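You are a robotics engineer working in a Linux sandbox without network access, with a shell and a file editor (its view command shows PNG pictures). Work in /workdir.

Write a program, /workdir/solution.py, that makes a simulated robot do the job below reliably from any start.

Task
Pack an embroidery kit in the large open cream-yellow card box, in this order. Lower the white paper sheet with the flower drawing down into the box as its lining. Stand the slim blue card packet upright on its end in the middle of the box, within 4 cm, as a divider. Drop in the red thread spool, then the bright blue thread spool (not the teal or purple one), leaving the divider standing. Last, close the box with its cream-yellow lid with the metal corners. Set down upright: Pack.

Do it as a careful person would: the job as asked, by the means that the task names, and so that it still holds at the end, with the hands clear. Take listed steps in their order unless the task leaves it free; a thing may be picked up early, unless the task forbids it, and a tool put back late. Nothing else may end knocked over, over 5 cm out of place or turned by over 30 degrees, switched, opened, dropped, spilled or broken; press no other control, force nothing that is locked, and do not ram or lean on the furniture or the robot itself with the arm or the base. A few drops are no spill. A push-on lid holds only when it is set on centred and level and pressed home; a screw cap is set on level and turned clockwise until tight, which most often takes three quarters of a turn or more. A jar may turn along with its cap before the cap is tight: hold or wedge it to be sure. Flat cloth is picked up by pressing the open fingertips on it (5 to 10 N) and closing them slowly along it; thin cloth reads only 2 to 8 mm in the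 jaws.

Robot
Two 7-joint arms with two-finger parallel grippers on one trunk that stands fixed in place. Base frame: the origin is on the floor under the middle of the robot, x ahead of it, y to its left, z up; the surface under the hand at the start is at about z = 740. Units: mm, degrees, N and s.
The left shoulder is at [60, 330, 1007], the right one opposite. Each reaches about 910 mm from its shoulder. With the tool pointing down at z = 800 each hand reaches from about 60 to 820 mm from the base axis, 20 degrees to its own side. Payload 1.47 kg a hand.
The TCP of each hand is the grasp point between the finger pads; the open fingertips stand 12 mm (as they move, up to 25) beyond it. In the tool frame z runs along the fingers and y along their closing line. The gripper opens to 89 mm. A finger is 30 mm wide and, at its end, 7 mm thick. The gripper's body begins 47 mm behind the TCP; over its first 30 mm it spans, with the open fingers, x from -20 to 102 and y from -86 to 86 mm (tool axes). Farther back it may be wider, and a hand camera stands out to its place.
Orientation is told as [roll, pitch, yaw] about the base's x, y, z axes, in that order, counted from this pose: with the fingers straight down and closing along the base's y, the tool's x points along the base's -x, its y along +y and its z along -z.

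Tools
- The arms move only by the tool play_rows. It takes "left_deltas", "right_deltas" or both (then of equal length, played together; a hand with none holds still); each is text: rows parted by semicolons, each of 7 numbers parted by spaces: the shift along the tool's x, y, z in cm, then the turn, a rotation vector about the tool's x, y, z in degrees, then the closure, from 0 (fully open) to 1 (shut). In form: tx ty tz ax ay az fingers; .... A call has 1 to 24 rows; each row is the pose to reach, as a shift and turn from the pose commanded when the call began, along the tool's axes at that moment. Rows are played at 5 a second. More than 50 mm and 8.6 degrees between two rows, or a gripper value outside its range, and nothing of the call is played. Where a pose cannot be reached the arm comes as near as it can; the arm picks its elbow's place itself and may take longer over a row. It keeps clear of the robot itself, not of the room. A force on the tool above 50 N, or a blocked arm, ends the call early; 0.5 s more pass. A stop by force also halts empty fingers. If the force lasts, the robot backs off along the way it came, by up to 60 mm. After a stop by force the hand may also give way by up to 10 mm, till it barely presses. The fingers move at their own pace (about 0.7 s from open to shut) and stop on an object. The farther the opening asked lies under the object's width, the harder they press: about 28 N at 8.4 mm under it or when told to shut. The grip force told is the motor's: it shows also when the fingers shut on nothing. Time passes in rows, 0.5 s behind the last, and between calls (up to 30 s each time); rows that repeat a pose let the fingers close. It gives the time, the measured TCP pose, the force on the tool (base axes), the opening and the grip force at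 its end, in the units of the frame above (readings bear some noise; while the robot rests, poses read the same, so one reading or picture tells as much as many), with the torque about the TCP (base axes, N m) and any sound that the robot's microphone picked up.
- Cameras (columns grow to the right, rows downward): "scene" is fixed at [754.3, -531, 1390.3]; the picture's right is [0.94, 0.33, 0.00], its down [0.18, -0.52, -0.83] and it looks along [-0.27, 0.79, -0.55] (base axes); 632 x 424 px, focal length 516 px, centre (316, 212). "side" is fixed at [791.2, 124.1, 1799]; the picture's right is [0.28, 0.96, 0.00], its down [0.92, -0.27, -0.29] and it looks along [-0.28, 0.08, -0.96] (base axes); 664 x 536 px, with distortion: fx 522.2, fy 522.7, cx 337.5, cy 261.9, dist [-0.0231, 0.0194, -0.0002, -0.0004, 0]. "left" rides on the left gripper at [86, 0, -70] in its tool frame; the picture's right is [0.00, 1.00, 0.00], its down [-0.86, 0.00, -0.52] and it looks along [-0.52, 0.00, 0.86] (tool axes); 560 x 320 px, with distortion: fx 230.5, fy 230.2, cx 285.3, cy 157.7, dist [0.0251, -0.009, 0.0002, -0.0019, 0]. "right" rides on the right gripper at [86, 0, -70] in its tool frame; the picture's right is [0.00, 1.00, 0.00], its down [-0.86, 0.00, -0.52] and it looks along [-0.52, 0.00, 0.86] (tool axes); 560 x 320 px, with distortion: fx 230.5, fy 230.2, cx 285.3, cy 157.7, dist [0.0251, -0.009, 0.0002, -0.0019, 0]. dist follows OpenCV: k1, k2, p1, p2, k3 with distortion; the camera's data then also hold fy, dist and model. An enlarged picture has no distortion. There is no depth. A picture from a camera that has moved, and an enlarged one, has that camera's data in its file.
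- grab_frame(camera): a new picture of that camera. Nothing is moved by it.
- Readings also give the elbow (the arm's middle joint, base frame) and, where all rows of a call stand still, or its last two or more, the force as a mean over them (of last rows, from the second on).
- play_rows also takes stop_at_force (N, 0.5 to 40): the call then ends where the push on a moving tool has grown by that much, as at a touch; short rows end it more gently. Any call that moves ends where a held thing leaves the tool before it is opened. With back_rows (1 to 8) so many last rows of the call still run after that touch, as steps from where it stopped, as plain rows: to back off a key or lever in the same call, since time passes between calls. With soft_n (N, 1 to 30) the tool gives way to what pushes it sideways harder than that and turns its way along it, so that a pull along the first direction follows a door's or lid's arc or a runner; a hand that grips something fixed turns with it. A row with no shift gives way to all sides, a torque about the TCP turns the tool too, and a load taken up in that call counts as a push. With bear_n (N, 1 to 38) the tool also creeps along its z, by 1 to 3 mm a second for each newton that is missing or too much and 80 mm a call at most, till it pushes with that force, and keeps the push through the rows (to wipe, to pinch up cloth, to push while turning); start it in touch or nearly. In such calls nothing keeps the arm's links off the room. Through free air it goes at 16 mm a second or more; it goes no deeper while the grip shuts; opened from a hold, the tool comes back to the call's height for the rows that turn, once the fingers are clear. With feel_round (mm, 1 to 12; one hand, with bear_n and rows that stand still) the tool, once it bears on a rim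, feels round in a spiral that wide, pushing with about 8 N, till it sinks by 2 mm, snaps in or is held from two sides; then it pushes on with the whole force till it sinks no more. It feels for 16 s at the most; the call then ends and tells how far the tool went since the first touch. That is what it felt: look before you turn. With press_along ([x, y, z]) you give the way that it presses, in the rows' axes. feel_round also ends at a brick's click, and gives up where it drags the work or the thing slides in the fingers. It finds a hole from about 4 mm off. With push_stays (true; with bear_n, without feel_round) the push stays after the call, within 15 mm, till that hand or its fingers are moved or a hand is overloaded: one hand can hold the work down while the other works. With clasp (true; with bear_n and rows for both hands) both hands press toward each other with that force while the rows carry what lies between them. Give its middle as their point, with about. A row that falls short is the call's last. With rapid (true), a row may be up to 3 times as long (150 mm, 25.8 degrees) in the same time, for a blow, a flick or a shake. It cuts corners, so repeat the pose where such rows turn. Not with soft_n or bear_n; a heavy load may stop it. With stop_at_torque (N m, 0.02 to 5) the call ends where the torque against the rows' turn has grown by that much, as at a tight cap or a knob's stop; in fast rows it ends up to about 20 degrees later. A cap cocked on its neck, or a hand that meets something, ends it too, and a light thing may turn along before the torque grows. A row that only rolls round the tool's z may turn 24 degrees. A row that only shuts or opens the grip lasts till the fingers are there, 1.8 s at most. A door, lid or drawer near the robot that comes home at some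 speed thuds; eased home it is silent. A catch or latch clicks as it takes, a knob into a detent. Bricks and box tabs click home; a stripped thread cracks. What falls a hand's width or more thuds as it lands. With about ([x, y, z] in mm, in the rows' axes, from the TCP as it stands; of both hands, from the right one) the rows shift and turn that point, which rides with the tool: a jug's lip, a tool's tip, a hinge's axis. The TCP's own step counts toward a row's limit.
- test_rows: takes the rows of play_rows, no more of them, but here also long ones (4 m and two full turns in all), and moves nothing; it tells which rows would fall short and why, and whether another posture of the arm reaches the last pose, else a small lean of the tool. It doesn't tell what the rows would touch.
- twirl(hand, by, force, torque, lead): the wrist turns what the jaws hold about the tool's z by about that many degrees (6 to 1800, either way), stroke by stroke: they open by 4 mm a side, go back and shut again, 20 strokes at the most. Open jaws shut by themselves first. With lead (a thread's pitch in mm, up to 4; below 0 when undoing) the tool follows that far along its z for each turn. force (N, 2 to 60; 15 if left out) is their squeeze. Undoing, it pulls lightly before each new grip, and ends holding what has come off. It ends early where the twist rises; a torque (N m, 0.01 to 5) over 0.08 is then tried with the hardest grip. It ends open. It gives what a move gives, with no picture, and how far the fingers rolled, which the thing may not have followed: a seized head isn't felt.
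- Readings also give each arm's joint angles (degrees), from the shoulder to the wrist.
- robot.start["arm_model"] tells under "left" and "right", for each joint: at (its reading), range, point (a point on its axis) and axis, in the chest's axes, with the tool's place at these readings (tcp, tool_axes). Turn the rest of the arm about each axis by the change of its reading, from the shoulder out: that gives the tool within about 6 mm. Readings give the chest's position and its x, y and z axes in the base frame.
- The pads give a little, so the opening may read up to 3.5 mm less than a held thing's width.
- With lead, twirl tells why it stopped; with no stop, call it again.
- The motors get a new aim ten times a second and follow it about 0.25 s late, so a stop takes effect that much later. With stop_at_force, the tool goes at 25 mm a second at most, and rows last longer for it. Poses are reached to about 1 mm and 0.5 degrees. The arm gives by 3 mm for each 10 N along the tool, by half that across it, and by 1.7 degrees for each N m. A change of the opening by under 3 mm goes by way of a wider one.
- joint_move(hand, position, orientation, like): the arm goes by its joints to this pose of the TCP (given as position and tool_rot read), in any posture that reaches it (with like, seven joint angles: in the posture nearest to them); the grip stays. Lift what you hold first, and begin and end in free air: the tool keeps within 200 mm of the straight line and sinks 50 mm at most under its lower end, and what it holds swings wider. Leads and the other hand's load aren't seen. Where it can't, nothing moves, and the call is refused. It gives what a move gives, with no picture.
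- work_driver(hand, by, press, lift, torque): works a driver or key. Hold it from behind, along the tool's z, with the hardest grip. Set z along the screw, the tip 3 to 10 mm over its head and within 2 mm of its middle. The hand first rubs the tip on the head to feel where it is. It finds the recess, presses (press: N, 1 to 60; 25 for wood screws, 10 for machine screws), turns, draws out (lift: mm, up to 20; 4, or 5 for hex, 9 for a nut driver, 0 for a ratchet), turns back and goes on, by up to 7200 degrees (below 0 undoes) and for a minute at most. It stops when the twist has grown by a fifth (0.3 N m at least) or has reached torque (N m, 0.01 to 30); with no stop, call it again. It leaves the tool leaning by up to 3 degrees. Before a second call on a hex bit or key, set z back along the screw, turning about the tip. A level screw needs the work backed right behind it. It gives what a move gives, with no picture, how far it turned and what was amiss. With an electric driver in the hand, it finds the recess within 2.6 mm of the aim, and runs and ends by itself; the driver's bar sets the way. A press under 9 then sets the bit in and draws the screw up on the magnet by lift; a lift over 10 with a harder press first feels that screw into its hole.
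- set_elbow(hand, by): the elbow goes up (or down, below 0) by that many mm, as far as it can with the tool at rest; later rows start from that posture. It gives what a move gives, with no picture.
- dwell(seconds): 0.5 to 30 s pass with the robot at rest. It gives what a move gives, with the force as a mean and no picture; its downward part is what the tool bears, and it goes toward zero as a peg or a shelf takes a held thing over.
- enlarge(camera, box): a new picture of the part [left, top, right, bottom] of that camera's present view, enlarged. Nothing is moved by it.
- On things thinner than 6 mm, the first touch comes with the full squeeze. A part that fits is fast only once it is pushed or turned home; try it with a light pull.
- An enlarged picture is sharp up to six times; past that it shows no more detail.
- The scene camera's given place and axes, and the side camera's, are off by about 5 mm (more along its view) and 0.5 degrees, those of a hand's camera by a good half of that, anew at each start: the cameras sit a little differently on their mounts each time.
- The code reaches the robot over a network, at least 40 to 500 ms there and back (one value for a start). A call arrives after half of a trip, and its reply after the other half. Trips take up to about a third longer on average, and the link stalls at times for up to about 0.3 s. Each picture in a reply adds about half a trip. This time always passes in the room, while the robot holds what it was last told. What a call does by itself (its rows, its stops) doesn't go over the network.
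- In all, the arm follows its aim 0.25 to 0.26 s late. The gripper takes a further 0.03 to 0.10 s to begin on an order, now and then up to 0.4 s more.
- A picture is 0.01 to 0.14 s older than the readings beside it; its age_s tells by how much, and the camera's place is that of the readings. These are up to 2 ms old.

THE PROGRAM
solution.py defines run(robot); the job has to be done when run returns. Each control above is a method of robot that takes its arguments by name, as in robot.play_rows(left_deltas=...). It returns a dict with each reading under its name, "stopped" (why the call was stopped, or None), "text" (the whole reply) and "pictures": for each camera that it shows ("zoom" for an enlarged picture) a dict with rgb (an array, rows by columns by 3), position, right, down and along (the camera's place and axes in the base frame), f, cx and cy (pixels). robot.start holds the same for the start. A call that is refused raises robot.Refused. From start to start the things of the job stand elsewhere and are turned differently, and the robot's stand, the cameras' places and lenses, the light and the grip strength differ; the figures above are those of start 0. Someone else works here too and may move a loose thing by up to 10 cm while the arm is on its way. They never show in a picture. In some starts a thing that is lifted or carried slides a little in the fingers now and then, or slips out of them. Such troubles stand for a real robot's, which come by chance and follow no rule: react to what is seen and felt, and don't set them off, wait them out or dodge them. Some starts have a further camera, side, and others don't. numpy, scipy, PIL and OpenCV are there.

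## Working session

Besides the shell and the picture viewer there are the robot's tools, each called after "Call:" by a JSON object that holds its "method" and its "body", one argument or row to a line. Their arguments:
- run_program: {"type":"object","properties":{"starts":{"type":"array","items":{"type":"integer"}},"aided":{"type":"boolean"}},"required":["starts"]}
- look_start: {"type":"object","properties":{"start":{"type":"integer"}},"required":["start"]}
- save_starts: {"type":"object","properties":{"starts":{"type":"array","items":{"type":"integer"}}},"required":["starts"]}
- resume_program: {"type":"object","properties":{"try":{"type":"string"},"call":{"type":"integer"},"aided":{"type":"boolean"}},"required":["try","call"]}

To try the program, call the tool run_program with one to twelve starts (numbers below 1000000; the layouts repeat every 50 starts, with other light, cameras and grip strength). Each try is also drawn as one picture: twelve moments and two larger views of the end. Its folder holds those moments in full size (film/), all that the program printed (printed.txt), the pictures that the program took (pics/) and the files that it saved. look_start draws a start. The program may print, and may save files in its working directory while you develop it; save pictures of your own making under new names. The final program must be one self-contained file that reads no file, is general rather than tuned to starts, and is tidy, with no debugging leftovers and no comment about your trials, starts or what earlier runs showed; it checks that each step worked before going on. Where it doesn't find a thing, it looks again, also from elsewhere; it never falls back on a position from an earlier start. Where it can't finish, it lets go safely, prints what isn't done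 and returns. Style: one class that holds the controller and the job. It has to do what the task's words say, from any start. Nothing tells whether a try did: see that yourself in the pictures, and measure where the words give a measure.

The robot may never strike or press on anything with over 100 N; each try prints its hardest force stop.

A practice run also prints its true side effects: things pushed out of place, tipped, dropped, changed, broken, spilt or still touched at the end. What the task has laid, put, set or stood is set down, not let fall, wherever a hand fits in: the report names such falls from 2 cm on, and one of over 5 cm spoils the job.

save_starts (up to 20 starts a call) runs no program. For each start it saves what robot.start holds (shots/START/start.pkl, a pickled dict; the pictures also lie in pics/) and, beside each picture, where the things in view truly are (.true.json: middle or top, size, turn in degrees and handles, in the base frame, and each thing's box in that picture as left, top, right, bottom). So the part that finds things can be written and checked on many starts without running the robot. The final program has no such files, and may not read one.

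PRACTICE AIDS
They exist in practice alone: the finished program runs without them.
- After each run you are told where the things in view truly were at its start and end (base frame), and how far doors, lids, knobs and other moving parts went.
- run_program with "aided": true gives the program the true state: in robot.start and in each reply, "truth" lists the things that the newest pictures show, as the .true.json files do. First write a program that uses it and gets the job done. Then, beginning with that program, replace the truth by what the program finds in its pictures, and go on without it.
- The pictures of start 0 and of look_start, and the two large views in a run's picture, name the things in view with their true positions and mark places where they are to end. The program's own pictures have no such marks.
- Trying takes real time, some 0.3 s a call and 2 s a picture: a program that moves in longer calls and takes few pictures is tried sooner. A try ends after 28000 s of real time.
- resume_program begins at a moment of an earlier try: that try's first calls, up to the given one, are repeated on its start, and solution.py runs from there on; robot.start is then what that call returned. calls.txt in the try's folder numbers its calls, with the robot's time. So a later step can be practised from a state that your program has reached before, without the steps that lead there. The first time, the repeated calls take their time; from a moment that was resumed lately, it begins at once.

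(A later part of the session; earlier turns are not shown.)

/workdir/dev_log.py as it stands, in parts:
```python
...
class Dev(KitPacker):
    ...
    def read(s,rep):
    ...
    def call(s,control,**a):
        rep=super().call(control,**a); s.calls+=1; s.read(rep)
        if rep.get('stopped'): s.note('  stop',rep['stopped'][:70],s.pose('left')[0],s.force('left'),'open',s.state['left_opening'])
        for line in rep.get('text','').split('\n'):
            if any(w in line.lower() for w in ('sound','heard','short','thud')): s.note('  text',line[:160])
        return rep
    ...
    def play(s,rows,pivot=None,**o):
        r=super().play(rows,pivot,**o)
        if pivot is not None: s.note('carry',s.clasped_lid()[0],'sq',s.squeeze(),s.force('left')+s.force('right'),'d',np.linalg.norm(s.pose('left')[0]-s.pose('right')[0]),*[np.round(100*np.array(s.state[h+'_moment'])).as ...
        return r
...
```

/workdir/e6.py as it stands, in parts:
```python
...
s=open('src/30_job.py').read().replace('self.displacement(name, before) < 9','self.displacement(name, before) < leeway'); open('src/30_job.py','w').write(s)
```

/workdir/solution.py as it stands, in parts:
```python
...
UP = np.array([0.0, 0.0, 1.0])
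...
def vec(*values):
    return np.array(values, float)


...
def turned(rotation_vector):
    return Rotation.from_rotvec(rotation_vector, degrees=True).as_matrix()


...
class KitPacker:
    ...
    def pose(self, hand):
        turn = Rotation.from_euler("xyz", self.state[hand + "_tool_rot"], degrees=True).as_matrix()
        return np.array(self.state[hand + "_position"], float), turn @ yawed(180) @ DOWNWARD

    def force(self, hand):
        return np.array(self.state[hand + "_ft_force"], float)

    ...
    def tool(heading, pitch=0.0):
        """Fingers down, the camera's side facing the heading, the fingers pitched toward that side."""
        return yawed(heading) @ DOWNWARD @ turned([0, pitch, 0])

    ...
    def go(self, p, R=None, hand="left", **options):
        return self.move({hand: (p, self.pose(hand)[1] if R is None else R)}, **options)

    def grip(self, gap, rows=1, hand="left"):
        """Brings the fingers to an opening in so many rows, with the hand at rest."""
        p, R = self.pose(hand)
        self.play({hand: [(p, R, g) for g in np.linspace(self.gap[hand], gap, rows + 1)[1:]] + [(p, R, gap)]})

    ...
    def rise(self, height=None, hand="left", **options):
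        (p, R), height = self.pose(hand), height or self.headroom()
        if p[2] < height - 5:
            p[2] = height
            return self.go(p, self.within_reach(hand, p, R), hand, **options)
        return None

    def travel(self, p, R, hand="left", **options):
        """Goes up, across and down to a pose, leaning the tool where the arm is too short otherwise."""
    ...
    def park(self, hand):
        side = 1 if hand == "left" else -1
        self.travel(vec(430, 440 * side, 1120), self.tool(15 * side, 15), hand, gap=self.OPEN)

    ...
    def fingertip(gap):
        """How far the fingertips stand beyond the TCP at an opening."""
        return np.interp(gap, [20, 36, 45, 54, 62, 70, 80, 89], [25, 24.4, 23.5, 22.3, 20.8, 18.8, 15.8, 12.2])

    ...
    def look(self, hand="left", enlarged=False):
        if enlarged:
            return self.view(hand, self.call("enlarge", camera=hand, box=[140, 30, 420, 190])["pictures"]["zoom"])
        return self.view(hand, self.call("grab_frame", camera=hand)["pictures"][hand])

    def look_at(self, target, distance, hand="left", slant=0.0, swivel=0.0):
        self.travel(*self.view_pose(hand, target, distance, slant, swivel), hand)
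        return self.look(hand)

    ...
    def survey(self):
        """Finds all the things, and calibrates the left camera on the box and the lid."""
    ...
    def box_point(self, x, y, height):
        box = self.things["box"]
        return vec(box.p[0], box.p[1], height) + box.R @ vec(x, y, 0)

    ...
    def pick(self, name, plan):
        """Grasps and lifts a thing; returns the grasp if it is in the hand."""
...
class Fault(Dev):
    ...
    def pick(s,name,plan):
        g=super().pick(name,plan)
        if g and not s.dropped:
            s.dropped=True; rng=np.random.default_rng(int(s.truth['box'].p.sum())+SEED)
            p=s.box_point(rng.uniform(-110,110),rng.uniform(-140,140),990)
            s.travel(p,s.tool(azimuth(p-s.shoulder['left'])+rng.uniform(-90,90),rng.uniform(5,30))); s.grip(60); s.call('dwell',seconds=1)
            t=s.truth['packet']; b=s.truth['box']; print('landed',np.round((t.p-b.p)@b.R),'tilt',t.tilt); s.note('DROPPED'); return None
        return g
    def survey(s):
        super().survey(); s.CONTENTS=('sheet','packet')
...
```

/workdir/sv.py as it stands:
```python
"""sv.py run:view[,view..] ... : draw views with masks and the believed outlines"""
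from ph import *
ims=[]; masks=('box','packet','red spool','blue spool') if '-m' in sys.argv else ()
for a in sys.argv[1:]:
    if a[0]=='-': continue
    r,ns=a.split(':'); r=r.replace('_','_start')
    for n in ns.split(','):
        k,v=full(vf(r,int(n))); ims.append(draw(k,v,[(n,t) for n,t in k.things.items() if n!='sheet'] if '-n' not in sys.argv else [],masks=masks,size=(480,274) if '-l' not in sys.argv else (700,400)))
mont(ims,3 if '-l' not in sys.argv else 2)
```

Call:
{"method": "run_program", "body": {
  "starts": [26,34,30,38,24,67,68,69,70,71],
  "aided": true
}}

```text
start 26: the program ran to its end; ended at 248 s after 100 calls; force stops 0; side effects: none; picture: runs/050_start26/film.png
truly, at the start (base frame, mm): pattern sheet middle [480.0, 250.0, 740.0]; cream storage box middle [740.0, 170.0, 802.0], turned 0.0 degrees; bead pack middle [415.0, 545.0, 795.0], turned 114.0 degrees; cream storage box top [740.0, 170.0, 744.0], turned 0.0 degrees; thread spool middle [450.0, 400.0, 755.0], turned -105.0 degrees; thread spool middle [450.0, 480.0, 755.0], turned -105.0 degrees; cream storage box lid middle [430.0, -50.0, 835.0], turned 0.0 degrees; archive box lid middle [430.0, -50.0, 806.0], turned 0.0 degrees; archive box middle [430.0, -50.0, 778.0], turned 0.0 degrees; lint roller middle [610.0, 660.0, 766.0], turned -85.0 degrees; sponge middle [700.0, 610.0, 756.0]
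truly, at the end (base frame, mm): pattern sheet middle [723.0, 172.0, 749.0]; cream storage box middle [740.0, 170.0, 802.0], turned 0.0 degrees; bead pack middle [740.0, 156.0, 799.0], turned 0.0 degrees; cream storage box top [740.0, 170.0, 744.0], turned 0.0 degrees; thread spool middle [450.0, 400.0, 755.0], turned -105.0 degrees; thread spool middle [450.0, 480.0, 755.0], turned -105.0 degrees; cream storage box lid middle [430.0, -50.0, 835.0], turned 0.0 degrees; lint roller middle [610.0, 660.0, 766.0], turned -85.0 degrees
truly, parts that move: teal iron dial turns from 0 (shut) to 270 (open) degrees: 0 at the start, 0 to 0 on the way, 0 at the end
landed [-23.  27. -33.] tilt 93
end [  0. -14.  -3.] tilt 0 sheet [-17.   0. -58.] 34.0

start 34: the program ran to its end; ended at 287 s after 131 calls; force stops 0; side effects: none; picture: runs/050_start34/film.png
truly, at the start (base frame, mm): pattern sheet middle [380.0, 300.0, 740.0]; cream storage box middle [666.0, 186.0, 802.0], turned -176.0 degrees; bead pack middle [438.0, 657.0, 795.0], turned 4.0 degrees; cream storage box top [666.0, 186.0, 744.0], turned -176.0 degrees; thread spool middle [350.0, 450.0, 755.0], turned -105.0 degrees; thread spool middle [350.0, 530.0, 755.0], turned -105.0 degrees; cream storage box lid middle [330.0, 0.0, 835.0], turned 0.0 degrees; archive box lid middle [330.0, 0.0, 806.0], turned 0.0 degrees; archive box middle [330.0, 0.0, 778.0], turned 0.0 degrees
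truly, at the end (base frame, mm): pattern sheet middle [654.0, 184.0, 747.0]; cream storage box middle [666.0, 186.0, 802.0], turned -176.0 degrees; bead pack middle [667.0, 172.0, 799.0], turned 3.0 degrees; cream storage box top [666.0, 186.0, 744.0], turned -176.0 degrees; thread spool middle [350.0, 450.0, 755.0], turned -105.0 degrees; thread spool middle [350.0, 530.0, 755.0], turned -105.0 degrees; cream storage box lid middle [330.0, 0.0, 835.0], turned 0.0 degrees; lint roller middle [510.0, 710.0, 766.0], turned -85.0 degrees
truly, parts that move: teal iron dial turns from 0 (shut) to 270 (open) degrees: 0 at the start, 0 to 0 on the way, 0 at the end
landed [ -1.  -2. -36.] tilt 90
end [  1. -14.  -3.] tilt 0 sheet [-11.  -3. -58.] 21.0

start 30: the program ran to its end; ended at 425 s after 196 calls; force stops 0; side effects: bead pack tipped; picture: runs/050_start30/film.png
truly, at the start (base frame, mm): pattern sheet middle [430.0, 200.0, 740.0]; cream storage box middle [690.0, 120.0, 802.0], turned 0.0 degrees; bead pack middle [545.0, 195.0, 795.0], turned 89.0 degrees; cream storage box top [690.0, 120.0, 744.0], turned 0.0 degrees; thread spool middle [400.0, 350.0, 755.0], turned -105.0 degrees; thread spool middle [400.0, 430.0, 755.0], turned -105.0 degrees; cream storage box lid middle [380.0, -100.0, 835.0], turned 0.0 degrees; archive box lid middle [380.0, -100.0, 806.0], turned 0.0 degrees; archive box middle [380.0, -100.0, 778.0], turned 0.0 degrees
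truly, at the end (base frame, mm): pattern sheet middle [663.0, -11.0, 820.0]; cream storage box middle [690.0, 120.0, 802.0], turned 0.0 degrees; bead pack middle [332.0, 199.0, 750.0], turned -135.0 degrees; cream storage box top [690.0, 120.0, 744.0], turned 0.0 degrees; thread spool middle [400.0, 350.0, 755.0], turned -105.0 degrees; thread spool middle [400.0, 430.0, 755.0], turned -105.0 degrees; cream storage box lid middle [380.0, -100.0, 835.0], turned 0.0 degrees; archive box lid middle [380.0, -100.0, 806.0], turned 0.0 degrees; archive box middle [380.0, -100.0, 778.0], turned 0.0 degrees
truly, parts that move: teal iron dial turns from 0 (shut) to 270 (open) degrees: 0 at the start, 0 to 0 on the way, 0 at the end
landed [-64. 118.  -2.] tilt 15
Stopped: an arm cannot reach where it has to go. Not done: packet, lid.

start 38: the program ran to its end; ended at 372 s after 168 calls; force stops 0; side effects: bead pack tipped; bead pack was dropped, not set down; bead pack was let fall 17 cm into its place; picture: runs/050_start38/film.png
truly, at the start (base frame, mm): pattern sheet middle [480.0, 250.0, 740.0]; cream storage box middle [740.0, 170.0, 802.0], turned 0.0 degrees; bead pack middle [584.0, 254.0, 795.0], turned 164.0 degrees; cream storage box top [740.0, 170.0, 744.0], turned 0.0 degrees; thread spool middle [450.0, 400.0, 755.0], turned -105.0 degrees; thread spool middle [450.0, 480.0, 755.0], turned -105.0 degrees; cream storage box lid middle [430.0, -50.0, 835.0], turned 0.0 degrees; archive box lid middle [430.0, -50.0, 806.0], turned 0.0 degrees; archive box middle [430.0, -50.0, 778.0], turned 0.0 degrees
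truly, at the end (base frame, mm): pattern sheet middle [713.0, 163.0, 749.0]; cream storage box middle [736.0, 170.0, 802.0], turned 0.0 degrees; bead pack middle [794.0, 180.0, 754.0], turned -174.0 degrees; cream storage box top [736.0, 170.0, 744.0], turned 0.0 degrees; thread spool middle [450.0, 400.0, 755.0], turned -105.0 degrees; thread spool middle [450.0, 480.0, 755.0], turned -105.0 degrees; cream storage box lid middle [430.0, -50.0, 835.0], turned 0.0 degrees; thread spool middle [970.0, 250.0, 768.0], turned -90.0 degrees; bobbin middle [925.0, 305.0, 746.0], turned -90.0 degrees; teal iron dial middle [996.0, 52.0, 830.0], turned to 0.0 degrees (shut 0.0, open 270.0); bobbin middle [915.0, 350.0, 746.0], turned -90.0 degrees; teal iron middle [996.0, 52.0, 824.0], turned 82.0 degrees; thread spool middle [990.0, 305.0, 768.0], turned -90.0 degrees; thread spool middle [975.0, 360.0, 768.0], turned -90.0 degrees; embroidery hoop middle [823.0, 452.0, 744.0], turned 40.0 degrees; teal iron rest middle [995.0, 50.0, 746.0], turned -90.0 degrees
truly, parts that move: teal iron dial turns from 0 (shut) to 270 (open) degrees: 0 at the start, 0 to 0 on the way, 0 at the end
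landed [ 68.  10. -48.] tilt 90
Stopped: the packet does not stay in one place. Not done: packet, lid.

start 24: the program ran to its end; ended at 375 s after 149 calls; force stops 0; side effects: none; picture: runs/050_start24/film.png
truly, at the start (base frame, mm): pattern sheet middle [430.0, 250.0, 740.0]; cream storage box middle [690.0, 170.0, 802.0], turned 0.0 degrees; bead pack middle [519.0, 483.0, 795.0], turned -117.0 degrees; cream storage box top [690.0, 170.0, 744.0], turned 0.0 degrees; thread spool middle [400.0, 400.0, 755.0], turned -105.0 degrees; thread spool middle [400.0, 480.0, 755.0], turned -105.0 degrees; cream storage box lid middle [380.0, -50.0, 835.0], turned 0.0 degrees; archive box lid middle [380.0, -50.0, 806.0], turned 0.0 degrees; archive box middle [380.0, -50.0, 778.0], turned 0.0 degrees
truly, at the end (base frame, mm): pattern sheet middle [680.0, 230.0, 748.0]; cream storage box middle [690.0, 170.0, 802.0], turned 0.0 degrees; bead pack middle [691.0, 153.0, 799.0], turned 179.0 degrees; cream storage box top [690.0, 170.0, 744.0], turned 0.0 degrees; thread spool middle [400.0, 400.0, 755.0], turned -105.0 degrees; thread spool middle [400.0, 480.0, 755.0], turned -105.0 degrees; cream storage box lid middle [380.0, -50.0, 835.0], turned 0.0 degrees; lint roller middle [560.0, 660.0, 766.0], turned -85.0 degrees
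truly, parts that move: teal iron dial turns from 0 (shut) to 270 (open) degrees: 0 at the start, 0 to 0 on the way, 0 at the end
landed [  19. -105.  -48.] tilt 90
end [  1. -17.  -3.] tilt 1 sheet [-10.  59. -58.] 21.0

start 67: the program ran to its end; ended at 572 s after 234 calls; force stops 0; side effects: none; picture: runs/050_start67/film.png
truly, at the start (base frame, mm): pattern sheet middle [430.0, 250.0, 740.0]; cream storage box middle [669.0, 181.0, 802.0], turned -1.0 degrees; bead pack middle [630.0, 438.0, 795.0], turned -158.0 degrees; cream storage box top [669.0, 181.0, 744.0], turned -1.0 degrees; thread spool middle [400.0, 400.0, 755.0], turned -105.0 degrees; thread spool middle [400.0, 480.0, 755.0], turned -105.0 degrees; cream storage box lid middle [380.0, -50.0, 835.0], turned 0.0 degrees; archive box lid middle [380.0, -50.0, 806.0], turned 0.0 degrees; archive box middle [380.0, -50.0, 778.0], turned 0.0 degrees
truly, at the end (base frame, mm): pattern sheet middle [653.0, 183.0, 747.0]; cream storage box middle [669.0, 181.0, 802.0], turned -1.0 degrees; bead pack middle [671.0, 166.0, 799.0], turned -1.0 degrees; cream storage box top [669.0, 181.0, 744.0], turned -1.0 degrees; thread spool middle [400.0, 400.0, 755.0], turned -105.0 degrees; thread spool middle [400.0, 480.0, 755.0], turned -105.0 degrees; cream storage box lid middle [380.0, -50.0, 835.0], turned 0.0 degrees; lint roller middle [560.0, 660.0, 766.0], turned -85.0 degrees
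truly, parts that move: teal iron dial turns from 0 (shut) to 270 (open) degrees: 0 at the start, 0 to 0 on the way, 0 at the end
landed [-20.  46. -47.] tilt 90
end [  2. -15.  -3.] tilt 0 sheet [-16.   1. -58.] 24.0

start 68: the program ran to its end; ended at 157 s after 71 calls; force stops 0; side effects: bead pack tipped; bead pack was dropped, not set down; bead pack was let fall 16 cm into its place; picture: runs/050_start68/film.png
truly, at the start (base frame, mm): pattern sheet middle [430.0, 300.0, 740.0]; cream storage box middle [697.0, 152.0, 802.0], turned -86.0 degrees; bead pack middle [313.0, 512.0, 795.0], turned -2.0 degrees; cream storage box top [697.0, 152.0, 744.0], turned -86.0 degrees; thread spool middle [400.0, 450.0, 755.0], turned -105.0 degrees; thread spool middle [400.0, 530.0, 755.0], turned -105.0 degrees; cream storage box lid middle [380.0, 0.0, 835.0], turned 0.0 degrees; archive box lid middle [380.0, 0.0, 806.0], turned 0.0 degrees; archive box middle [380.0, 0.0, 778.0], turned 0.0 degrees; lint roller middle [560.0, 710.0, 766.0], turned -85.0 degrees
truly, at the end (base frame, mm): pattern sheet middle [693.0, 155.0, 749.0]; cream storage box middle [697.0, 152.0, 802.0], turned -85.0 degrees; bead pack middle [754.0, 15.0, 802.0], turned -175.0 degrees; cream storage box top [697.0, 152.0, 744.0], turned -85.0 degrees; thread spool middle [400.0, 450.0, 755.0], turned -105.0 degrees; thread spool middle [400.0, 530.0, 755.0], turned -105.0 degrees; cream storage box lid middle [380.0, 0.0, 835.0], turned 0.0 degrees; lint roller middle [560.0, 710.0, 766.0], turned -85.0 degrees
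truly, parts that move: teal iron dial turns from 0 (shut) to 270 (open) degrees: 0 at the start, 0 to 0 on the way, 0 at the end
landed [141.  45.   0.] tilt 162
Stopped: an arm cannot reach where it has to go. Not done: packet, lid.

start 69: the program ran to its end; ended at 351 s after 136 calls; force stops 0; side effects: none; picture: runs/050_start69/film.png
truly, at the start (base frame, mm): pattern sheet middle [430.0, 250.0, 740.0]; cream storage box middle [687.0, 123.0, 802.0], turned 90.0 degrees; bead pack middle [656.0, 317.0, 795.0], turned 34.0 degrees; cream storage box top [687.0, 123.0, 744.0], turned 90.0 degrees; thread spool middle [400.0, 400.0, 755.0], turned -105.0 degrees; thread spool middle [400.0, 480.0, 755.0], turned -105.0 degrees; cream storage box lid middle [380.0, -50.0, 835.0], turned 0.0 degrees; archive box lid middle [380.0, -50.0, 806.0], turned 0.0 degrees; archive box middle [380.0, -50.0, 778.0], turned 0.0 degrees
truly, at the end (base frame, mm): pattern sheet middle [725.0, 128.0, 748.0]; cream storage box middle [687.0, 123.0, 802.0], turned 90.0 degrees; bead pack middle [699.0, 120.0, 800.0], turned 90.0 degrees; cream storage box top [687.0, 123.0, 744.0], turned 90.0 degrees; thread spool middle [400.0, 400.0, 755.0], turned -105.0 degrees; thread spool middle [400.0, 480.0, 755.0], turned -105.0 degrees; cream storage box lid middle [380.0, -50.0, 835.0], turned 0.0 degrees; lint roller middle [560.0, 660.0, 766.0], turned -85.0 degrees
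truly, parts that move: teal iron dial turns from 0 (shut) to 270 (open) degrees: 0 at the start, 0 to 0 on the way, 0 at the end
landed [-103.   76.  117.] tilt 10
end [12. -3. -2.] tilt 2 sheet [ 39.   6. -58.] 15.0

start 70: the program ran to its end; ended at 217 s after 110 calls; force stops 0; side effects: bead pack tipped; table spool was pushed out of place; bead pack was dropped, not set down; bead pack was let fall 20 cm into its place; picture: runs/050_start70/film.png
truly, at the start (base frame, mm): pattern sheet middle [480.0, 250.0, 740.0]; cream storage box middle [748.0, 153.0, 802.0], turned 12.0 degrees; bead pack middle [661.0, 373.0, 795.0], turned 170.0 degrees; cream storage box top [748.0, 153.0, 744.0], turned 12.0 degrees; thread spool middle [450.0, 400.0, 755.0], turned -105.0 degrees; thread spool middle [450.0, 480.0, 755.0], turned -105.0 degrees; cream storage box lid middle [430.0, -50.0, 835.0], turned 0.0 degrees; archive box lid middle [430.0, -50.0, 806.0], turned 0.0 degrees; archive box middle [430.0, -50.0, 778.0], turned 0.0 degrees
truly, at the end (base frame, mm): pattern sheet middle [734.0, 150.0, 747.0]; cream storage box middle [748.0, 153.0, 802.0], turned 12.0 degrees; bead pack middle [916.0, 213.0, 756.0], turned -44.0 degrees; cream storage box top [748.0, 153.0, 744.0], turned 12.0 degrees; thread spool middle [450.0, 400.0, 755.0], turned -105.0 degrees; thread spool middle [450.0, 480.0, 755.0], turned -105.0 degrees; cream storage box lid middle [430.0, -50.0, 835.0], turned 0.0 degrees; teal iron dial middle [996.0, 52.0, 830.0], turned to 0.0 degrees (shut 0.0, open 270.0); bobbin middle [925.0, 305.0, 746.0], turned -90.0 degrees; teal iron middle [996.0, 52.0, 824.0], turned 82.0 degrees; thread spool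 middle [984.0, 245.0, 768.0], turned -54.0 degrees; bobbin middle [915.0, 350.0, 746.0], turned -90.0 degrees; thread spool middle [990.0, 305.0, 768.0], turned -90.0 degrees; archive box lid middle [430.0, -50.0, 806.0], turned 0.0 degrees; teal iron rest middle [995.0, 50.0, 746.0], turned -90.0 degrees; embroidery hoop middle [823.0, 452.0, 744.0], turned 40.0 degrees
truly, parts that move: teal iron dial turns from 0 (shut) to 270 (open) degrees: 0 at the start, 0 to 0 on the way, 0 at the end
landed [177.  24. -46.] tilt 90
Stopped: the packet is not to be seen. Not done: packet, lid.

start 71: the program ran to its end; ended at 281 s after 127 calls; force stops 0; side effects: none; picture: runs/050_start71/film.png
truly, at the start (base frame, mm): pattern sheet middle [380.0, 250.0, 740.0]; cream storage box middle [625.0, 132.0, 802.0], turned -169.0 degrees; bead pack middle [401.0, 616.0, 795.0], turned 103.0 degrees; cream storage box top [625.0, 132.0, 744.0], turned -169.0 degrees; thread spool middle [350.0, 400.0, 755.0], turned -105.0 degrees; thread spool middle [350.0, 480.0, 755.0], turned -105.0 degrees; cream storage box lid middle [330.0, -50.0, 835.0], turned 0.0 degrees; archive box lid middle [330.0, -50.0, 806.0], turned 0.0 degrees; archive box middle [330.0, -50.0, 778.0], turned 0.0 degrees
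truly, at the end (base frame, mm): pattern sheet middle [612.0, 125.0, 748.0]; cream storage box middle [625.0, 132.0, 802.0], turned -169.0 degrees; bead pack middle [629.0, 120.0, 799.0], turned 11.0 degrees; cream storage box top [625.0, 132.0, 744.0], turned -169.0 degrees; thread spool middle [350.0, 400.0, 755.0], turned -105.0 degrees; thread spool middle [350.0, 480.0, 755.0], turned -105.0 degrees; cream storage box lid middle [330.0, -50.0, 835.0], turned 0.0 degrees; lint roller middle [510.0, 660.0, 766.0], turned -85.0 degrees; sponge middle [600.0, 610.0, 756.0]
truly, parts that move: teal iron dial turns from 0 (shut) to 270 (open) degrees: 0 at the start, 0 to 0 on the way, 0 at the end
landed [ 29. -38. -45.] tilt 93
end [  4. -12.  -3.] tilt 0 sheet [-13.  -9. -58.] 27.0
```

```bash
cd /workdir && for s in 30 38 68; do echo == $s; sed -n '/DROPPED/,$p' runs/050_start$s/log.txt | grep -v "see box\|^ *~\|^ *self\.\|redness" | sed 's/ cpu.*//' | cut -c1-140 | tr -s ' ' | head -75; done
```

```text
== 30
 162.3 #79 DROPPED
 168.8 #84 see packet [16] [631.3 244.3 799. ] 75 m 0.7 s 1.0 err [ 5.3 6.3 -1. -38.1]
 168.8 #84 plan look at the packet [474.4 212.5 991.2] head 11 lean 48 gap None cost 4.03 room 99.0
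 172.1 #86 see packet [cross] [632.2 240. 799. ] 69 m 0.61 s 1.0 err [ 6.2 2. -1. -44.2] top [0. 0. 1.]
 172.1 #86 DONE ['sheet'] [ -7 -33 27 157 -44 14 72]
 172.1 #86 drag packet
 172.1 #86 plan get at the packet [634.9 235.3 879. ] head 0 lean 0 gap 0 cost 0.0 room 17.88
 183.1 #90 stop stopped in row 7 (left hand): the force on the tool changed by as much [635. 236.3 880.2] [-1.3 0.2 -0.7] open 0.1
 188.2 #91 TRUE sheet [673.8 122. 744. ] 81.08 tilt 41.0
 188.2 #91 TRUE packet [694. 213. 754.] 72.0 tilt 90
 195.0 #97 see packet [19] [696.7 214.4 754. ] 71 m 0.72 s 1.0 err [ 2.7 1.4 0. -0.7]
 195.0 #97 drag packet
 195.0 #97 plan get at the packet [695.4 207. 789. ] head -90 lean 0 gap 0 cost 6.18 room 8.54
 211.2 #103 TRUE sheet [674. 123.5 744. ] 82.93 tilt 35.0
 211.2 #103 stop stopped in row 7 (left hand): the force on the tool changed by as much [695.1 208.1 788.4] [ 0. -0.5 0.4] open 0.1
 216.3 #104 TRUE sheet [679.8 77.5 744. ] 83.55 tilt 36.0
 216.3 #104 TRUE packet [686. 165. 754.] 76.0 tilt 90
 225.3 #110 see packet [21] [686.8 164.6 754. ] 76 m 0.8 s 1.0 err [ 1.8 -0.4 0. 0.3]
 225.3 #110 plan grasp the packet [685.1 165. 772.7] head -14 lean 10 gap 80.0 cost 83.75 room 12.58
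 230.8 #114 see packet [22] [685.9 165.3 754. ] 76 m 0.75 s 1.0 err [ 0.9 0.3 0. -0.1]
 238.1 #116 TRUE sheet [689.5 76. 744. ] -1.77 tilt 50.0
 246.0 #117 TRUE sheet [696.5 78. 744. ] 21.22 tilt 110.0
 254.9 #119 TRUE sheet [697.5 70.8 944. ] 19.42 tilt 121.0
 254.9 #119 TRUE packet [683. 164. 970.] 76.0 tilt 90
 254.9 #119 plan set the packet down [431.6 201.6 780.7] head -120 lean 10 gap 0 cost -0.0 room 58.35
 258.6 #120 TRUE sheet [663.2 -10. 760. ] -6.88 tilt 129.0
 258.6 #120 TRUE packet [432. 200. 967.] -30.0 tilt 90
 259.8 #121 TRUE packet [429. 199. 933.] -30.0 tilt 90
 265.3 #122 TRUE packet [430. 198. 812.] -30.0 tilt 90
 268.2 #123 TRUE packet [430. 200. 758.] -30.0 tilt 90
 270.7 #124 TRUE packet [430. 198. 750.] -30.0 tilt 90
 270.7 #124 stop stopped in row 9 (left hand): the force on the tool changed by as much [431.1 200.9 772.5] [-0.1 -0.1 0.2] open 43.2
 281.9 #130 see packet [23] [432. 200.2 750. ] 151 m 0.68 s 1.0 err [2. 1.2 0. 1.2]
 281.9 #130 plan look at the packet [452.5 326.5 964.9] head -99 lean 39 gap None cost 0.36 room 99.0
 287.6 #133 see packet [cross] [431.3 198.6 750. ] -30 m 0.77 s 1.0 err [ 1.3 -0.4 0. 0.4] top [-0.5 -0.9 0. ]
 287.6 #133 DONE ['sheet'] [ -12 -2 -6 124 34 81 -131]
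 287.6 #133 plan grasp the packet [431.3 198.6 766.5] head 60 lean 0 gap 80.0 cost 82.0 room 65.17
 297.2 #137 see packet [25] [430.6 198.7 750. ] -29 m 0.85 s 1.0 err [ 0.6 -0.3 0. 0.6]
 311.7 #142 TRUE packet [433. 198. 974.] -29.0 tilt 90
 311.7 #142 plan set the packet down [430.8 200.1 778.5] head -50 lean 0 gap 0 cost -12.0 room 54.43
 315.5 #143 TRUE packet [429. 199. 975.] -140.0 tilt 90
 316.6 #144 TRUE packet [430. 198. 940.] -140.0 tilt 90
 322.1 #145 TRUE packet [431. 201. 822.] -140.0 tilt 90
 325.2 #146 TRUE packet [431. 199. 761.] -140.0 tilt 90
 328.1 #147 TRUE packet [432. 199. 750.] -140.0 tilt 90
 328.1 #147 stop stopped in row 11 (left hand): the force on the tool changed by as muc [431.6 199.1 765.6] [ 0.7 -0.3 -0.6] open 43.2
 338.3 #153 see packet [26] [434.2 200.4 750. ] -138 m 0.79 s 0.94 err [2.2 1.4 0. 1.6]
 338.3 #153 plan look at the packet [454.4 326.8 964.9] head -99 lean 39 gap None cost 0.36 room 99.0
 343.9 #156 see packet [cross] [433.9 199.4 750. ] 41 m 0.83 s 1.0 err [1.9 0.4 0. 0.7] top [-0.7 0.8 -0. ]
 343.9 #156 DONE ['sheet'] [ -22 -2 3 123 34 81 -131]
 343.9 #156 plan grasp the packet [407.4 230.2 770.8] head 131 lean 35 gap 80.0 cost 13.72 room 31.44
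 357.2 #161 see packet [28] [432.4 199.1 750. ] 40 m 0.87 s 1.0 err [0.4 0.1 0. 0.4]
 364.6 #163 TRUE packet [332. 199. 750.] -135.0 tilt 90
 377.2 #168 MISS packet [29]
 381.3 #171 MISS packet [30]
 386.9 #175 MISS packet [31]
 394.2 #179 see packet [32] [333.5 198.6 750. ] 45 m 0.91 s 1.0 err [ 1.5 -0.4 0. -0.1]
 394.2 #179 plan look at the packet [227.8 126.3 964.9] head 34 lean 39 gap None cost 0.36 room 97.49
 401.8 #183 see packet [cross] [333.7 198.8 750. ] 45 m 0.85 s 1.0 err [ 1.7 -0.2 0. -0. ] top [-0.7 0.7 -0. ]
 401.8 #183 DONE ['sheet'] [ -6 -98 64 151 39 86 52]
 401.8 #183 plan grasp the packet [305.9 226.6 770.6] head 135 lean 25 gap 80.0 cost 32.09 room 57.71
 412.7 #187 see packet [34] [332.6 198.5 750. ] 45 m 0.86 s 1.0 err [ 0.6 -0.5 0. -0.2]
 416.9 #189 text left hand out of reach, approached as far as the arm can: row 5 (row 5: joint 4, 7 at its end (1 is at the shoulder); sho
 418.3 #190 text left hand out of reach, approached as far as the arm can: row 3 (row 3: joint 4, 7 at its end (1 is at the shoulder); sho
 419.4 #191 text left hand out of reach, approached as far as the arm can: row 2 (row 2: the arm would meet the robot's body; short by 5.0
 420.5 #192 text left hand out of reach, approached as far as the arm can: row 2 (row 2: the arm would meet the robot's body; short by 7.0
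 421.4 #193 text left hand out of reach, approached as far as the arm can: row 1 (row 1: the arm would meet the robot's body; short by 5.0
 422.3 #194 text left hand out of reach, approached as far as the arm can: row 1 (row 1: the arm would meet the robot's body; short by 5.0
 422.3 #194 Traceback (most recent call last):
 File "solution.py", line 1213, in work
 File "solution.py", line 1194, in pack
 File "solution.py", line 946, in stand_packet
 grasp, place = self.pick("packet", self.plan_packet), None
 File "solution.py", line 1320, in pick
 g=super().pick(name,plan)
== 38
 118.4 #46 DROPPED
 125.9 #51 see packet [10] [809.1 179.4 754. ] 186 m 0.81 s 1.0 err [ 0.1 -0.6 0. 0. ]
 125.9 #51 plan look at the packet [729.1 279.4 968.9] head -51 lean 39 gap None cost 0.36 room 85.95
 129.9 #54 see packet [cross] [808.6 180.3 754. ] 186 m 0.8 s 1.0 err [-0.4 0.3 0. 0.2] top [ 0.1 -1. -0. ]
 129.9 #54 DONE ['sheet'] [-17 26 17 94 36 42 -78]
 129.9 #54 drag packet
 129.9 #54 plan get at the packet [794.3 184.6 792.6] head -30 lean 20 gap 0 cost 41.19 room 5.97
 146.7 #60 stop stopped in row 7 (left hand): the force on the tool changed by as much [793.8 183.5 791.9] [-0.4 -0.1 0.8] open 0.1
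 151.7 #61 TRUE sheet [702.5 161.8 744. ] 0.86 tilt 22.0
 154.6 #62 TRUE sheet [722. 160.5 744. ] 81.53 tilt 18.0
 159.0 #67 see packet [13] [806.6 178.9 754. ] 5 m 0.68 s 1.0 err [-0.4 -1.1 0. -0.6]
 159.0 #67 drag packet
 159.0 #67 plan get at the packet [792.5 183.2 792.6] head -30 lean 20 gap 0 cost 41.04 room 6.03
 174.2 #73 stop stopped in row 7 (left hand): the force on the tool changed by as much [792.2 182.1 792. ] [-0.4 -0.6 -0.9] open 0.1
 179.3 #74 TRUE sheet [701. 162. 744.] 0.0 tilt 18.0
 179.3 #74 TRUE packet [804. 179. 754.] -175.0 tilt 90
 182.1 #75 TRUE sheet [717.8 161.2 744. ] 82.55 tilt 18.0
 187.6 #80 MISS packet [15]
 193.6 #84 see packet [16] [801.6 177.2 754. ] 5 m 0.86 s 1.0 err [-0.4 -2.8 0. 0.4]
 193.6 #84 drag packet
 193.6 #84 plan get at the packet [788.8 183.2 792.6] head -45 lean 20 gap 0 cost 41.98 room 5.73
 212.0 #90 stop stopped in row 6 (left hand): the force on the tool changed by as much [789.6 183.2 792.2] [ 0.5 -0.4 0.3] open 0.1
 217.0 #91 TRUE sheet [699.2 162.5 744. ] 0.0 tilt 18.0
 217.0 #91 TRUE packet [798. 180. 754.] -173.0 tilt 90
 219.9 #92 TRUE sheet [715.5 161.8 744. ] 84.31 tilt 18.0
 225.1 #98 see packet [18] [797.8 179.1 754. ] 186 m 0.68 s 1.0 err [-0.2 -0.9 0. -0.9]
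 225.1 #98 drag packet
 225.1 #98 plan get at the packet [782.3 179.1 792.6] head 0 lean 20 gap 0 cost 30.0 room 16.66
 240.0 #104 stop stopped in row 8 (left hand): the force on the tool changed by as much [781.3 179.5 792.1] [0. 0.8 0.6] open 0.1
 245.1 #105 TRUE sheet [705.8 162.2 744. ] -3.74 tilt 18.0
 248.1 #106 TRUE sheet [715.5 161.8 744. ] 84.31 tilt 18.0
 253.7 #111 see packet [20] [797.9 179.9 754. ] 187 m 0.68 s 1.0 err [-0.1 -0.1 0. -0.4]
 253.7 #111 drag packet
 253.7 #111 plan get at the packet [782.3 179.9 792.6] head 0 lean 20 gap 0 cost 30.0 room 17.03
 268.1 #117 stop stopped in row 7 (left hand): the force on the tool changed by as much [782.4 180.1 791.8] [ 0.1 0.2 -0.1] open 0.1
 273.1 #118 TRUE sheet [706.5 161.8 744. ] -4.33 tilt 17.0
 276.0 #119 TRUE sheet [715.2 162.2 744. ] 84.51 tilt 18.0
 283.3 #126 see packet [22] [797.1 179.1 754. ] 186 m 0.69 s 1.0 err [ 0.1 -0.9 0. -0.3]
 283.3 #126 drag packet
 283.3 #126 plan get at the packet [782.9 183.4 792.6] head -30 lean 20 gap 0 cost 30.0 room 18.34
 298.2 #132 stop stopped in row 7 (left hand): the force on the tool changed by as much [782.6 183.6 792.1] [-0.2 0.3 0.5] open 0.1
 303.3 #133 TRUE sheet [705.5 163. 744. ] -2.86 tilt 16.0
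 306.1 #134 TRUE sheet [714.2 162.5 744. ] 84.9 tilt 18.0
 311.2 #139 see packet [24] [796.3 179.6 754. ] 186 m 0.69 s 1.0 err [ 0.3 -0.4 0. -0.3]
 311.2 #139 drag packet
 311.2 #139 plan get at the packet [782.1 183.8 792.6] head -30 lean 20 gap 0 cost 30.0 room 18.63
 326.8 #145 stop stopped in row 7 (left hand): the force on the tool changed by as much [782.5 184.6 791.9] [-0.3 0.1 0.4] open 0.1
 331.8 #146 TRUE sheet [704.8 163. 744. ] -2.88 tilt 16.0
 334.7 #147 TRUE sheet [713.8 162.8 744. ] 85.29 tilt 18.0
 341.4 #153 see packet [26] [795.3 179.2 754. ] 5 m 0.69 s 1.0 err [ 0.3 -0.8 0. -0.5]
 341.4 #153 drag packet
 341.4 #153 plan get at the packet [781.1 183.5 792.6] head -30 lean 20 gap 0 cost 30.0 room 18.38
 356.9 #159 stop stopped in row 7 (left hand): the force on the tool changed by as much [781.7 183.7 792. ] [-0.6 0.2 0.8] open 0.1
 361.9 #160 TRUE sheet [703.5 163.5 744. ] -1.72 tilt 16.0
 364.9 #161 TRUE sheet [713.2 162.8 744. ] 85.7 tilt 18.0
 370.0 #167 see packet [28] [794.1 179. 754. ] 5 m 0.69 s 1.0 err [ 0.1 -1. 0. -0.7]
 370.0 #167 Traceback (most recent call last):
 File "solution.py", line 1213, in work
 File "solution.py", line 1194, in pack
 File "solution.py", line 946, in stand_packet
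 grasp, place = self.pick("packet", self.plan_packet), None
 File "solution.py", line 1320, in pick
 g=super().pick(name,plan)
 File "solution.py", line 785, in pick
 grasp = self.hover(name, plan)
 File "solution.py", line 758, in hover
 raise RuntimeError("the %s does not stay in one place" % name)
RuntimeError: the packet does not stay in one place

== 68
 127.2 #49 DROPPED
 134.9 #54 MISS packet [11]
 139.9 #57 MISS packet [12]
 144.5 #61 MISS packet [13]
 151.0 #64 text left hand out of reach, approached as far as the arm can: row 1 (row 1: joint 1, 2 at its end (1 is at the shoulder); shor
 151.9 #65 text left hand out of reach, approached as far as the arm can: row 1 (row 1: joint 1, 2 at its end (1 is at the shoulder); shor
 152.8 #66 text left hand out of reach, approached as far as the arm can: row 1 (row 1: joint 1, 2 at its end (1 is at the shoulder); shor
 153.7 #67 text left hand out of reach, approached as far as the arm can: row 1 (row 1: joint 1, 2 at its end (1 is at the shoulder); shor
 154.5 #68 text left hand out of reach, approached as far as the arm can: row 1 (row 1: joint 1, 2 at its end (1 is at the shoulder); shor
 155.4 #69 text left hand out of reach, approached as far as the arm can: row 1 (row 1: joint 1, 2 at its end (1 is at the shoulder); shor
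 155.4 #69 Traceback (most recent call last):
 File "solution.py", line 1213, in work
 File "solution.py", line 1197, in pack
 File "solution.py", line 1307, in inspect
 super().inspect(n); s.note('DONE',sorted(s.done),np.round(s.state['left_joint angles']).astype(int))
 File "solution.py", line 1179, in inspect
 view = inside if self.recognise(name, [inside]) else self.find(name)
 File "solution.py", line 640, in find
 view = self.look_at(vec(x, y, height), distance, "left", slant, swivel)
 File "solution.py", line 629, in look_at
 File "solution.py", line 243, in travel
 return stopped or self.go(p, self.within_reach(hand, p, R), hand, **options)
 File "solution.py", line 216, in go
 return self.move({hand: (p, self.pose(hand)[1] if R is None else R)}, **options)
 File "solution.py", line 213, in move
 raise RuntimeError("an arm cannot reach where it has to go")
RuntimeError: an arm cannot reach where it has to go
```

```bash
cd /workdir && cat > t2.py <<'E'
import glob,re,numpy as np
for f in sorted(glob.glob('runs/*/log.txt')):
    L=open(f).read().split('\n'); last=None
    for i,l in enumerate(L):
        m=re.search(r'TRUE packet \[([^\]]*)\]',l)
        if m: last=np.array(m.group(1).split(),float)
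        m=re.search(r'plan get at the packet \[([^\]]*)\] head (\S+) lean (\d+)',l)
        if m:
            now=last; sh=''
            for l2 in L[i+1:]:
                if 'see packet' in l2 or 'MISS packet' in l2: break
                m2=re.search(r'TRUE packet \[([^\]]*)\]',l2)
                if m2: now=np.array(m2.group(1).split(),float)
                if 'TRUE sheet' in l2: sh='sheet moved'
            print(f[5:16],last,'head',m.group(2),'lean',m.group(3),'moved',now-last,sh)
E
python t2.py; python sv.py -n 050_38:10,13,16,20 050_68:11,12,13 050_30:16
```

```text
036_start30 [692. 236. 754.] head -90 lean 10 moved [ 1. -6.  0.] 
036_start30 [693. 230. 754.] head -90 lean 10 moved [-2. -6.  0.] 
036_start30 [691. 224. 754.] head -90 lean 10 moved [ 0. -5.  0.] 
036_start30 [691. 219. 754.] head -105 lean 10 moved [ 1. -6.  0.] 
036_start30 [692. 213. 754.] head -105 lean 10 moved [-1. -5.  0.] 
036_start30 [691. 208. 754.] head -120 lean 10 moved [ 0. -3.  0.] 
036_start30 [691. 205. 754.] head -90 lean 0 moved [ -3. -28.   0.] 
038_start30 [628. 228. 799.] head -90 lean 10 moved [ 70. -50. -33.] 
038_start30 [628. 227. 799.] head -60 lean 20 moved [ 70. -49. -33.] 
038_start30 [704. 207. 754.] head -120 lean 10 moved [ -6. -29.  12.] 
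045_start38 [594. 261. 795.] head 0 lean 0 moved [-71. -19. -45.] 
050_start24 [709.  65. 754.] head 90 lean 0 moved [-9. 68.  0.] sheet moved
050_start30 [626. 238. 800.] head 0 lean 0 moved [ 68. -25. -46.] sheet moved
050_start30 [694. 213. 754.] head -90 lean 0 moved [ -8. -48.   0.] sheet moved
050_start38 [809. 180. 754.] head -30 lean 20 moved [0. 0. 0.] sheet moved
050_start38 [809. 180. 754.] head -30 lean 20 moved [-5. -1.  0.] sheet moved
050_start38 [804. 179. 754.] head -45 lean 20 moved [-6.  1.  0.] sheet moved
050_start38 [798. 180. 754.] head 0 lean 20 moved [0. 0. 0.] sheet moved
050_start38 [798. 180. 754.] head 0 lean 20 moved [0. 0. 0.] sheet moved
050_start38 [798. 180. 754.] head -30 lean 20 moved [0. 0. 0.] sheet moved
050_start38 [798. 180. 754.] head -30 lean 20 moved [0. 0. 0.] sheet moved
050_start38 [798. 180. 754.] head -30 lean 20 moved [0. 0. 0.] sheet moved
050_start67 [518. 279. 750.] head -165 lean 10 moved [-59. -29.   0.] 
050_start69 [606.  90. 754.] head 0 lean 0 moved [37. 29.  0.] sheet moved
```

View /workdir/m.png

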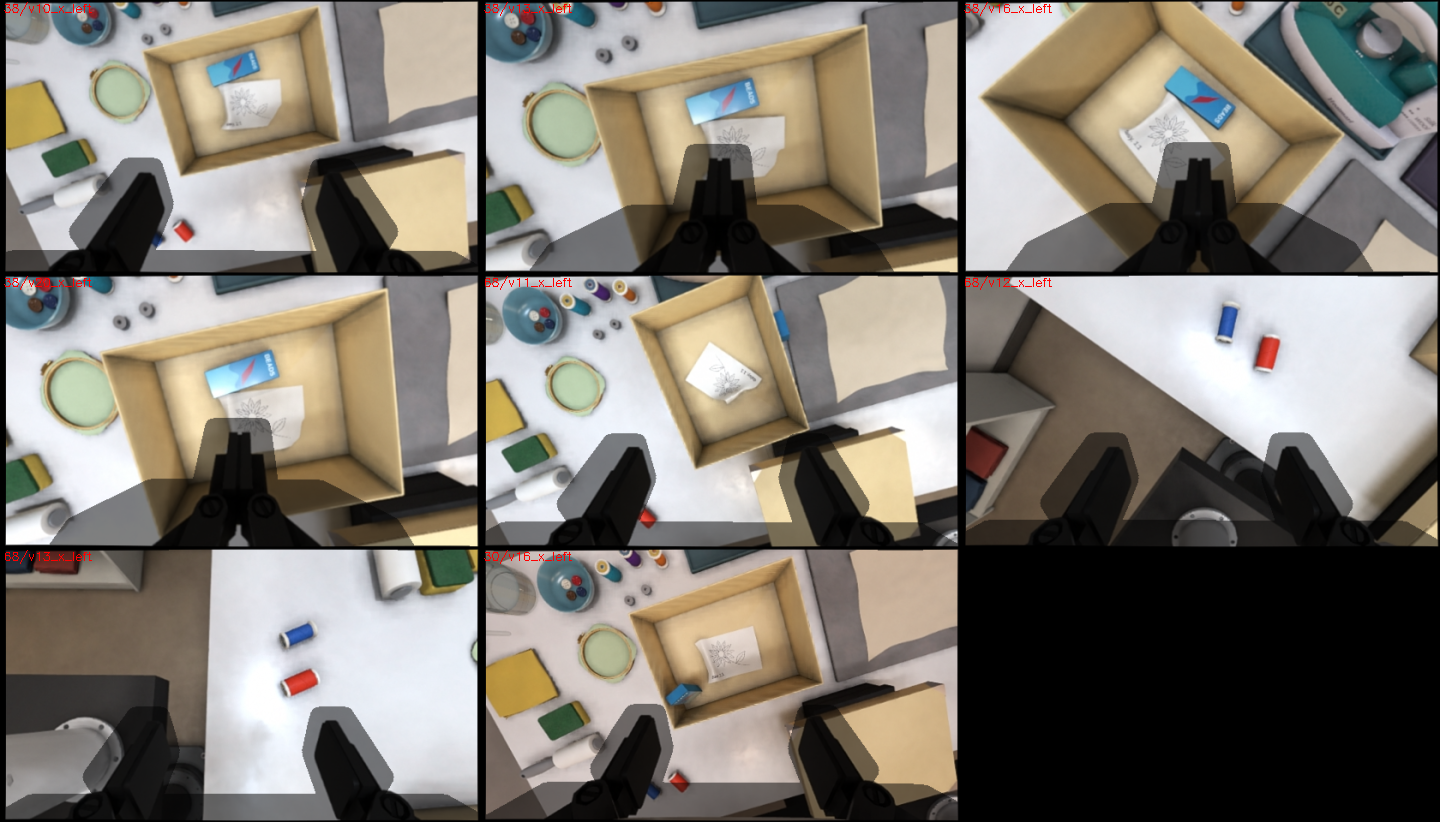

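```bash
cd /workdir && cat > x15.py <<'E'

class Exp(Dev):
    def truthy(s):
        s.look(); t=s.raw['packet']; return np.array(t['centre'],float)
    def work(s):
        s.park('right'); s.survey()
        g=s.pick('packet',s.plan_packet); c=s.box_point(0,0,0)
        s.travel(vec(c[0]-30,c[1],990),s.tool(0,0)); s.go(vec(c[0]-30,c[1],850),s.tool(0,30),step=10); s.grip(60); s.carrying=None; s.call('dwell',seconds=1); s.rise()
        s.grip(0)
        for name,head,pitch,roll,gap,n in [('v',0,0,0,0,4),('p5',0,5,0,0,4),('p10',0,10,0,0,4),('p20',0,20,0,0,4),('p20',0,20,0,0,1.5),('p20',0,20,0,0,12),('r10',-90,0,10,0,4),('r20',-90,0,20,0,4),('p20o',0,20,0,10,4),('r30',-90,0,30,0,4)]:
            out=[]
            for sign in (-1,1):
                s.look_at(s.box_point(0,0,864),350); p0=s.truthy()
                R=turned([0,-roll,0])@s.tool(head,pitch); tip=s.fingertip(gap)
                q=vec(*(p0-tip*R[:,2])[:2],p0[2]+10+32)
                s.travel(vec(q[0],q[1],900),R,gap=gap); s.go(q+UP*8,R,step=10,stop_at_force=4); s.go(q-UP*20,R,step=2,stop_at_force=2)
                p,R=s.pose('left'); way=vec(30*np.sign(c[0]-p0[0]+0.1),0,0)
                s.play({'left':[(p+way*k,R,gap) for k in np.linspace(-0.15,1,22).clip(0)]},bear_n=n,press_along=[float(v) for v in -UP@R])
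                f=s.force('left'); s.rise(step=20); s.look_at(s.box_point(0,0,864),350); out.append('%+d: %s z%d F%s'%(way[0],(s.truthy()-p0)[:2],p0[2],np.round(f,1)))
            print(name,n,*out)
def run(robot):
    d=Exp(robot)
    try: d.work()
    except Exception as e:
        print(traceback.format_exc())
E
cat src/*.py dev_log.py x15.py > solution.py
```

```text
(no output)
```

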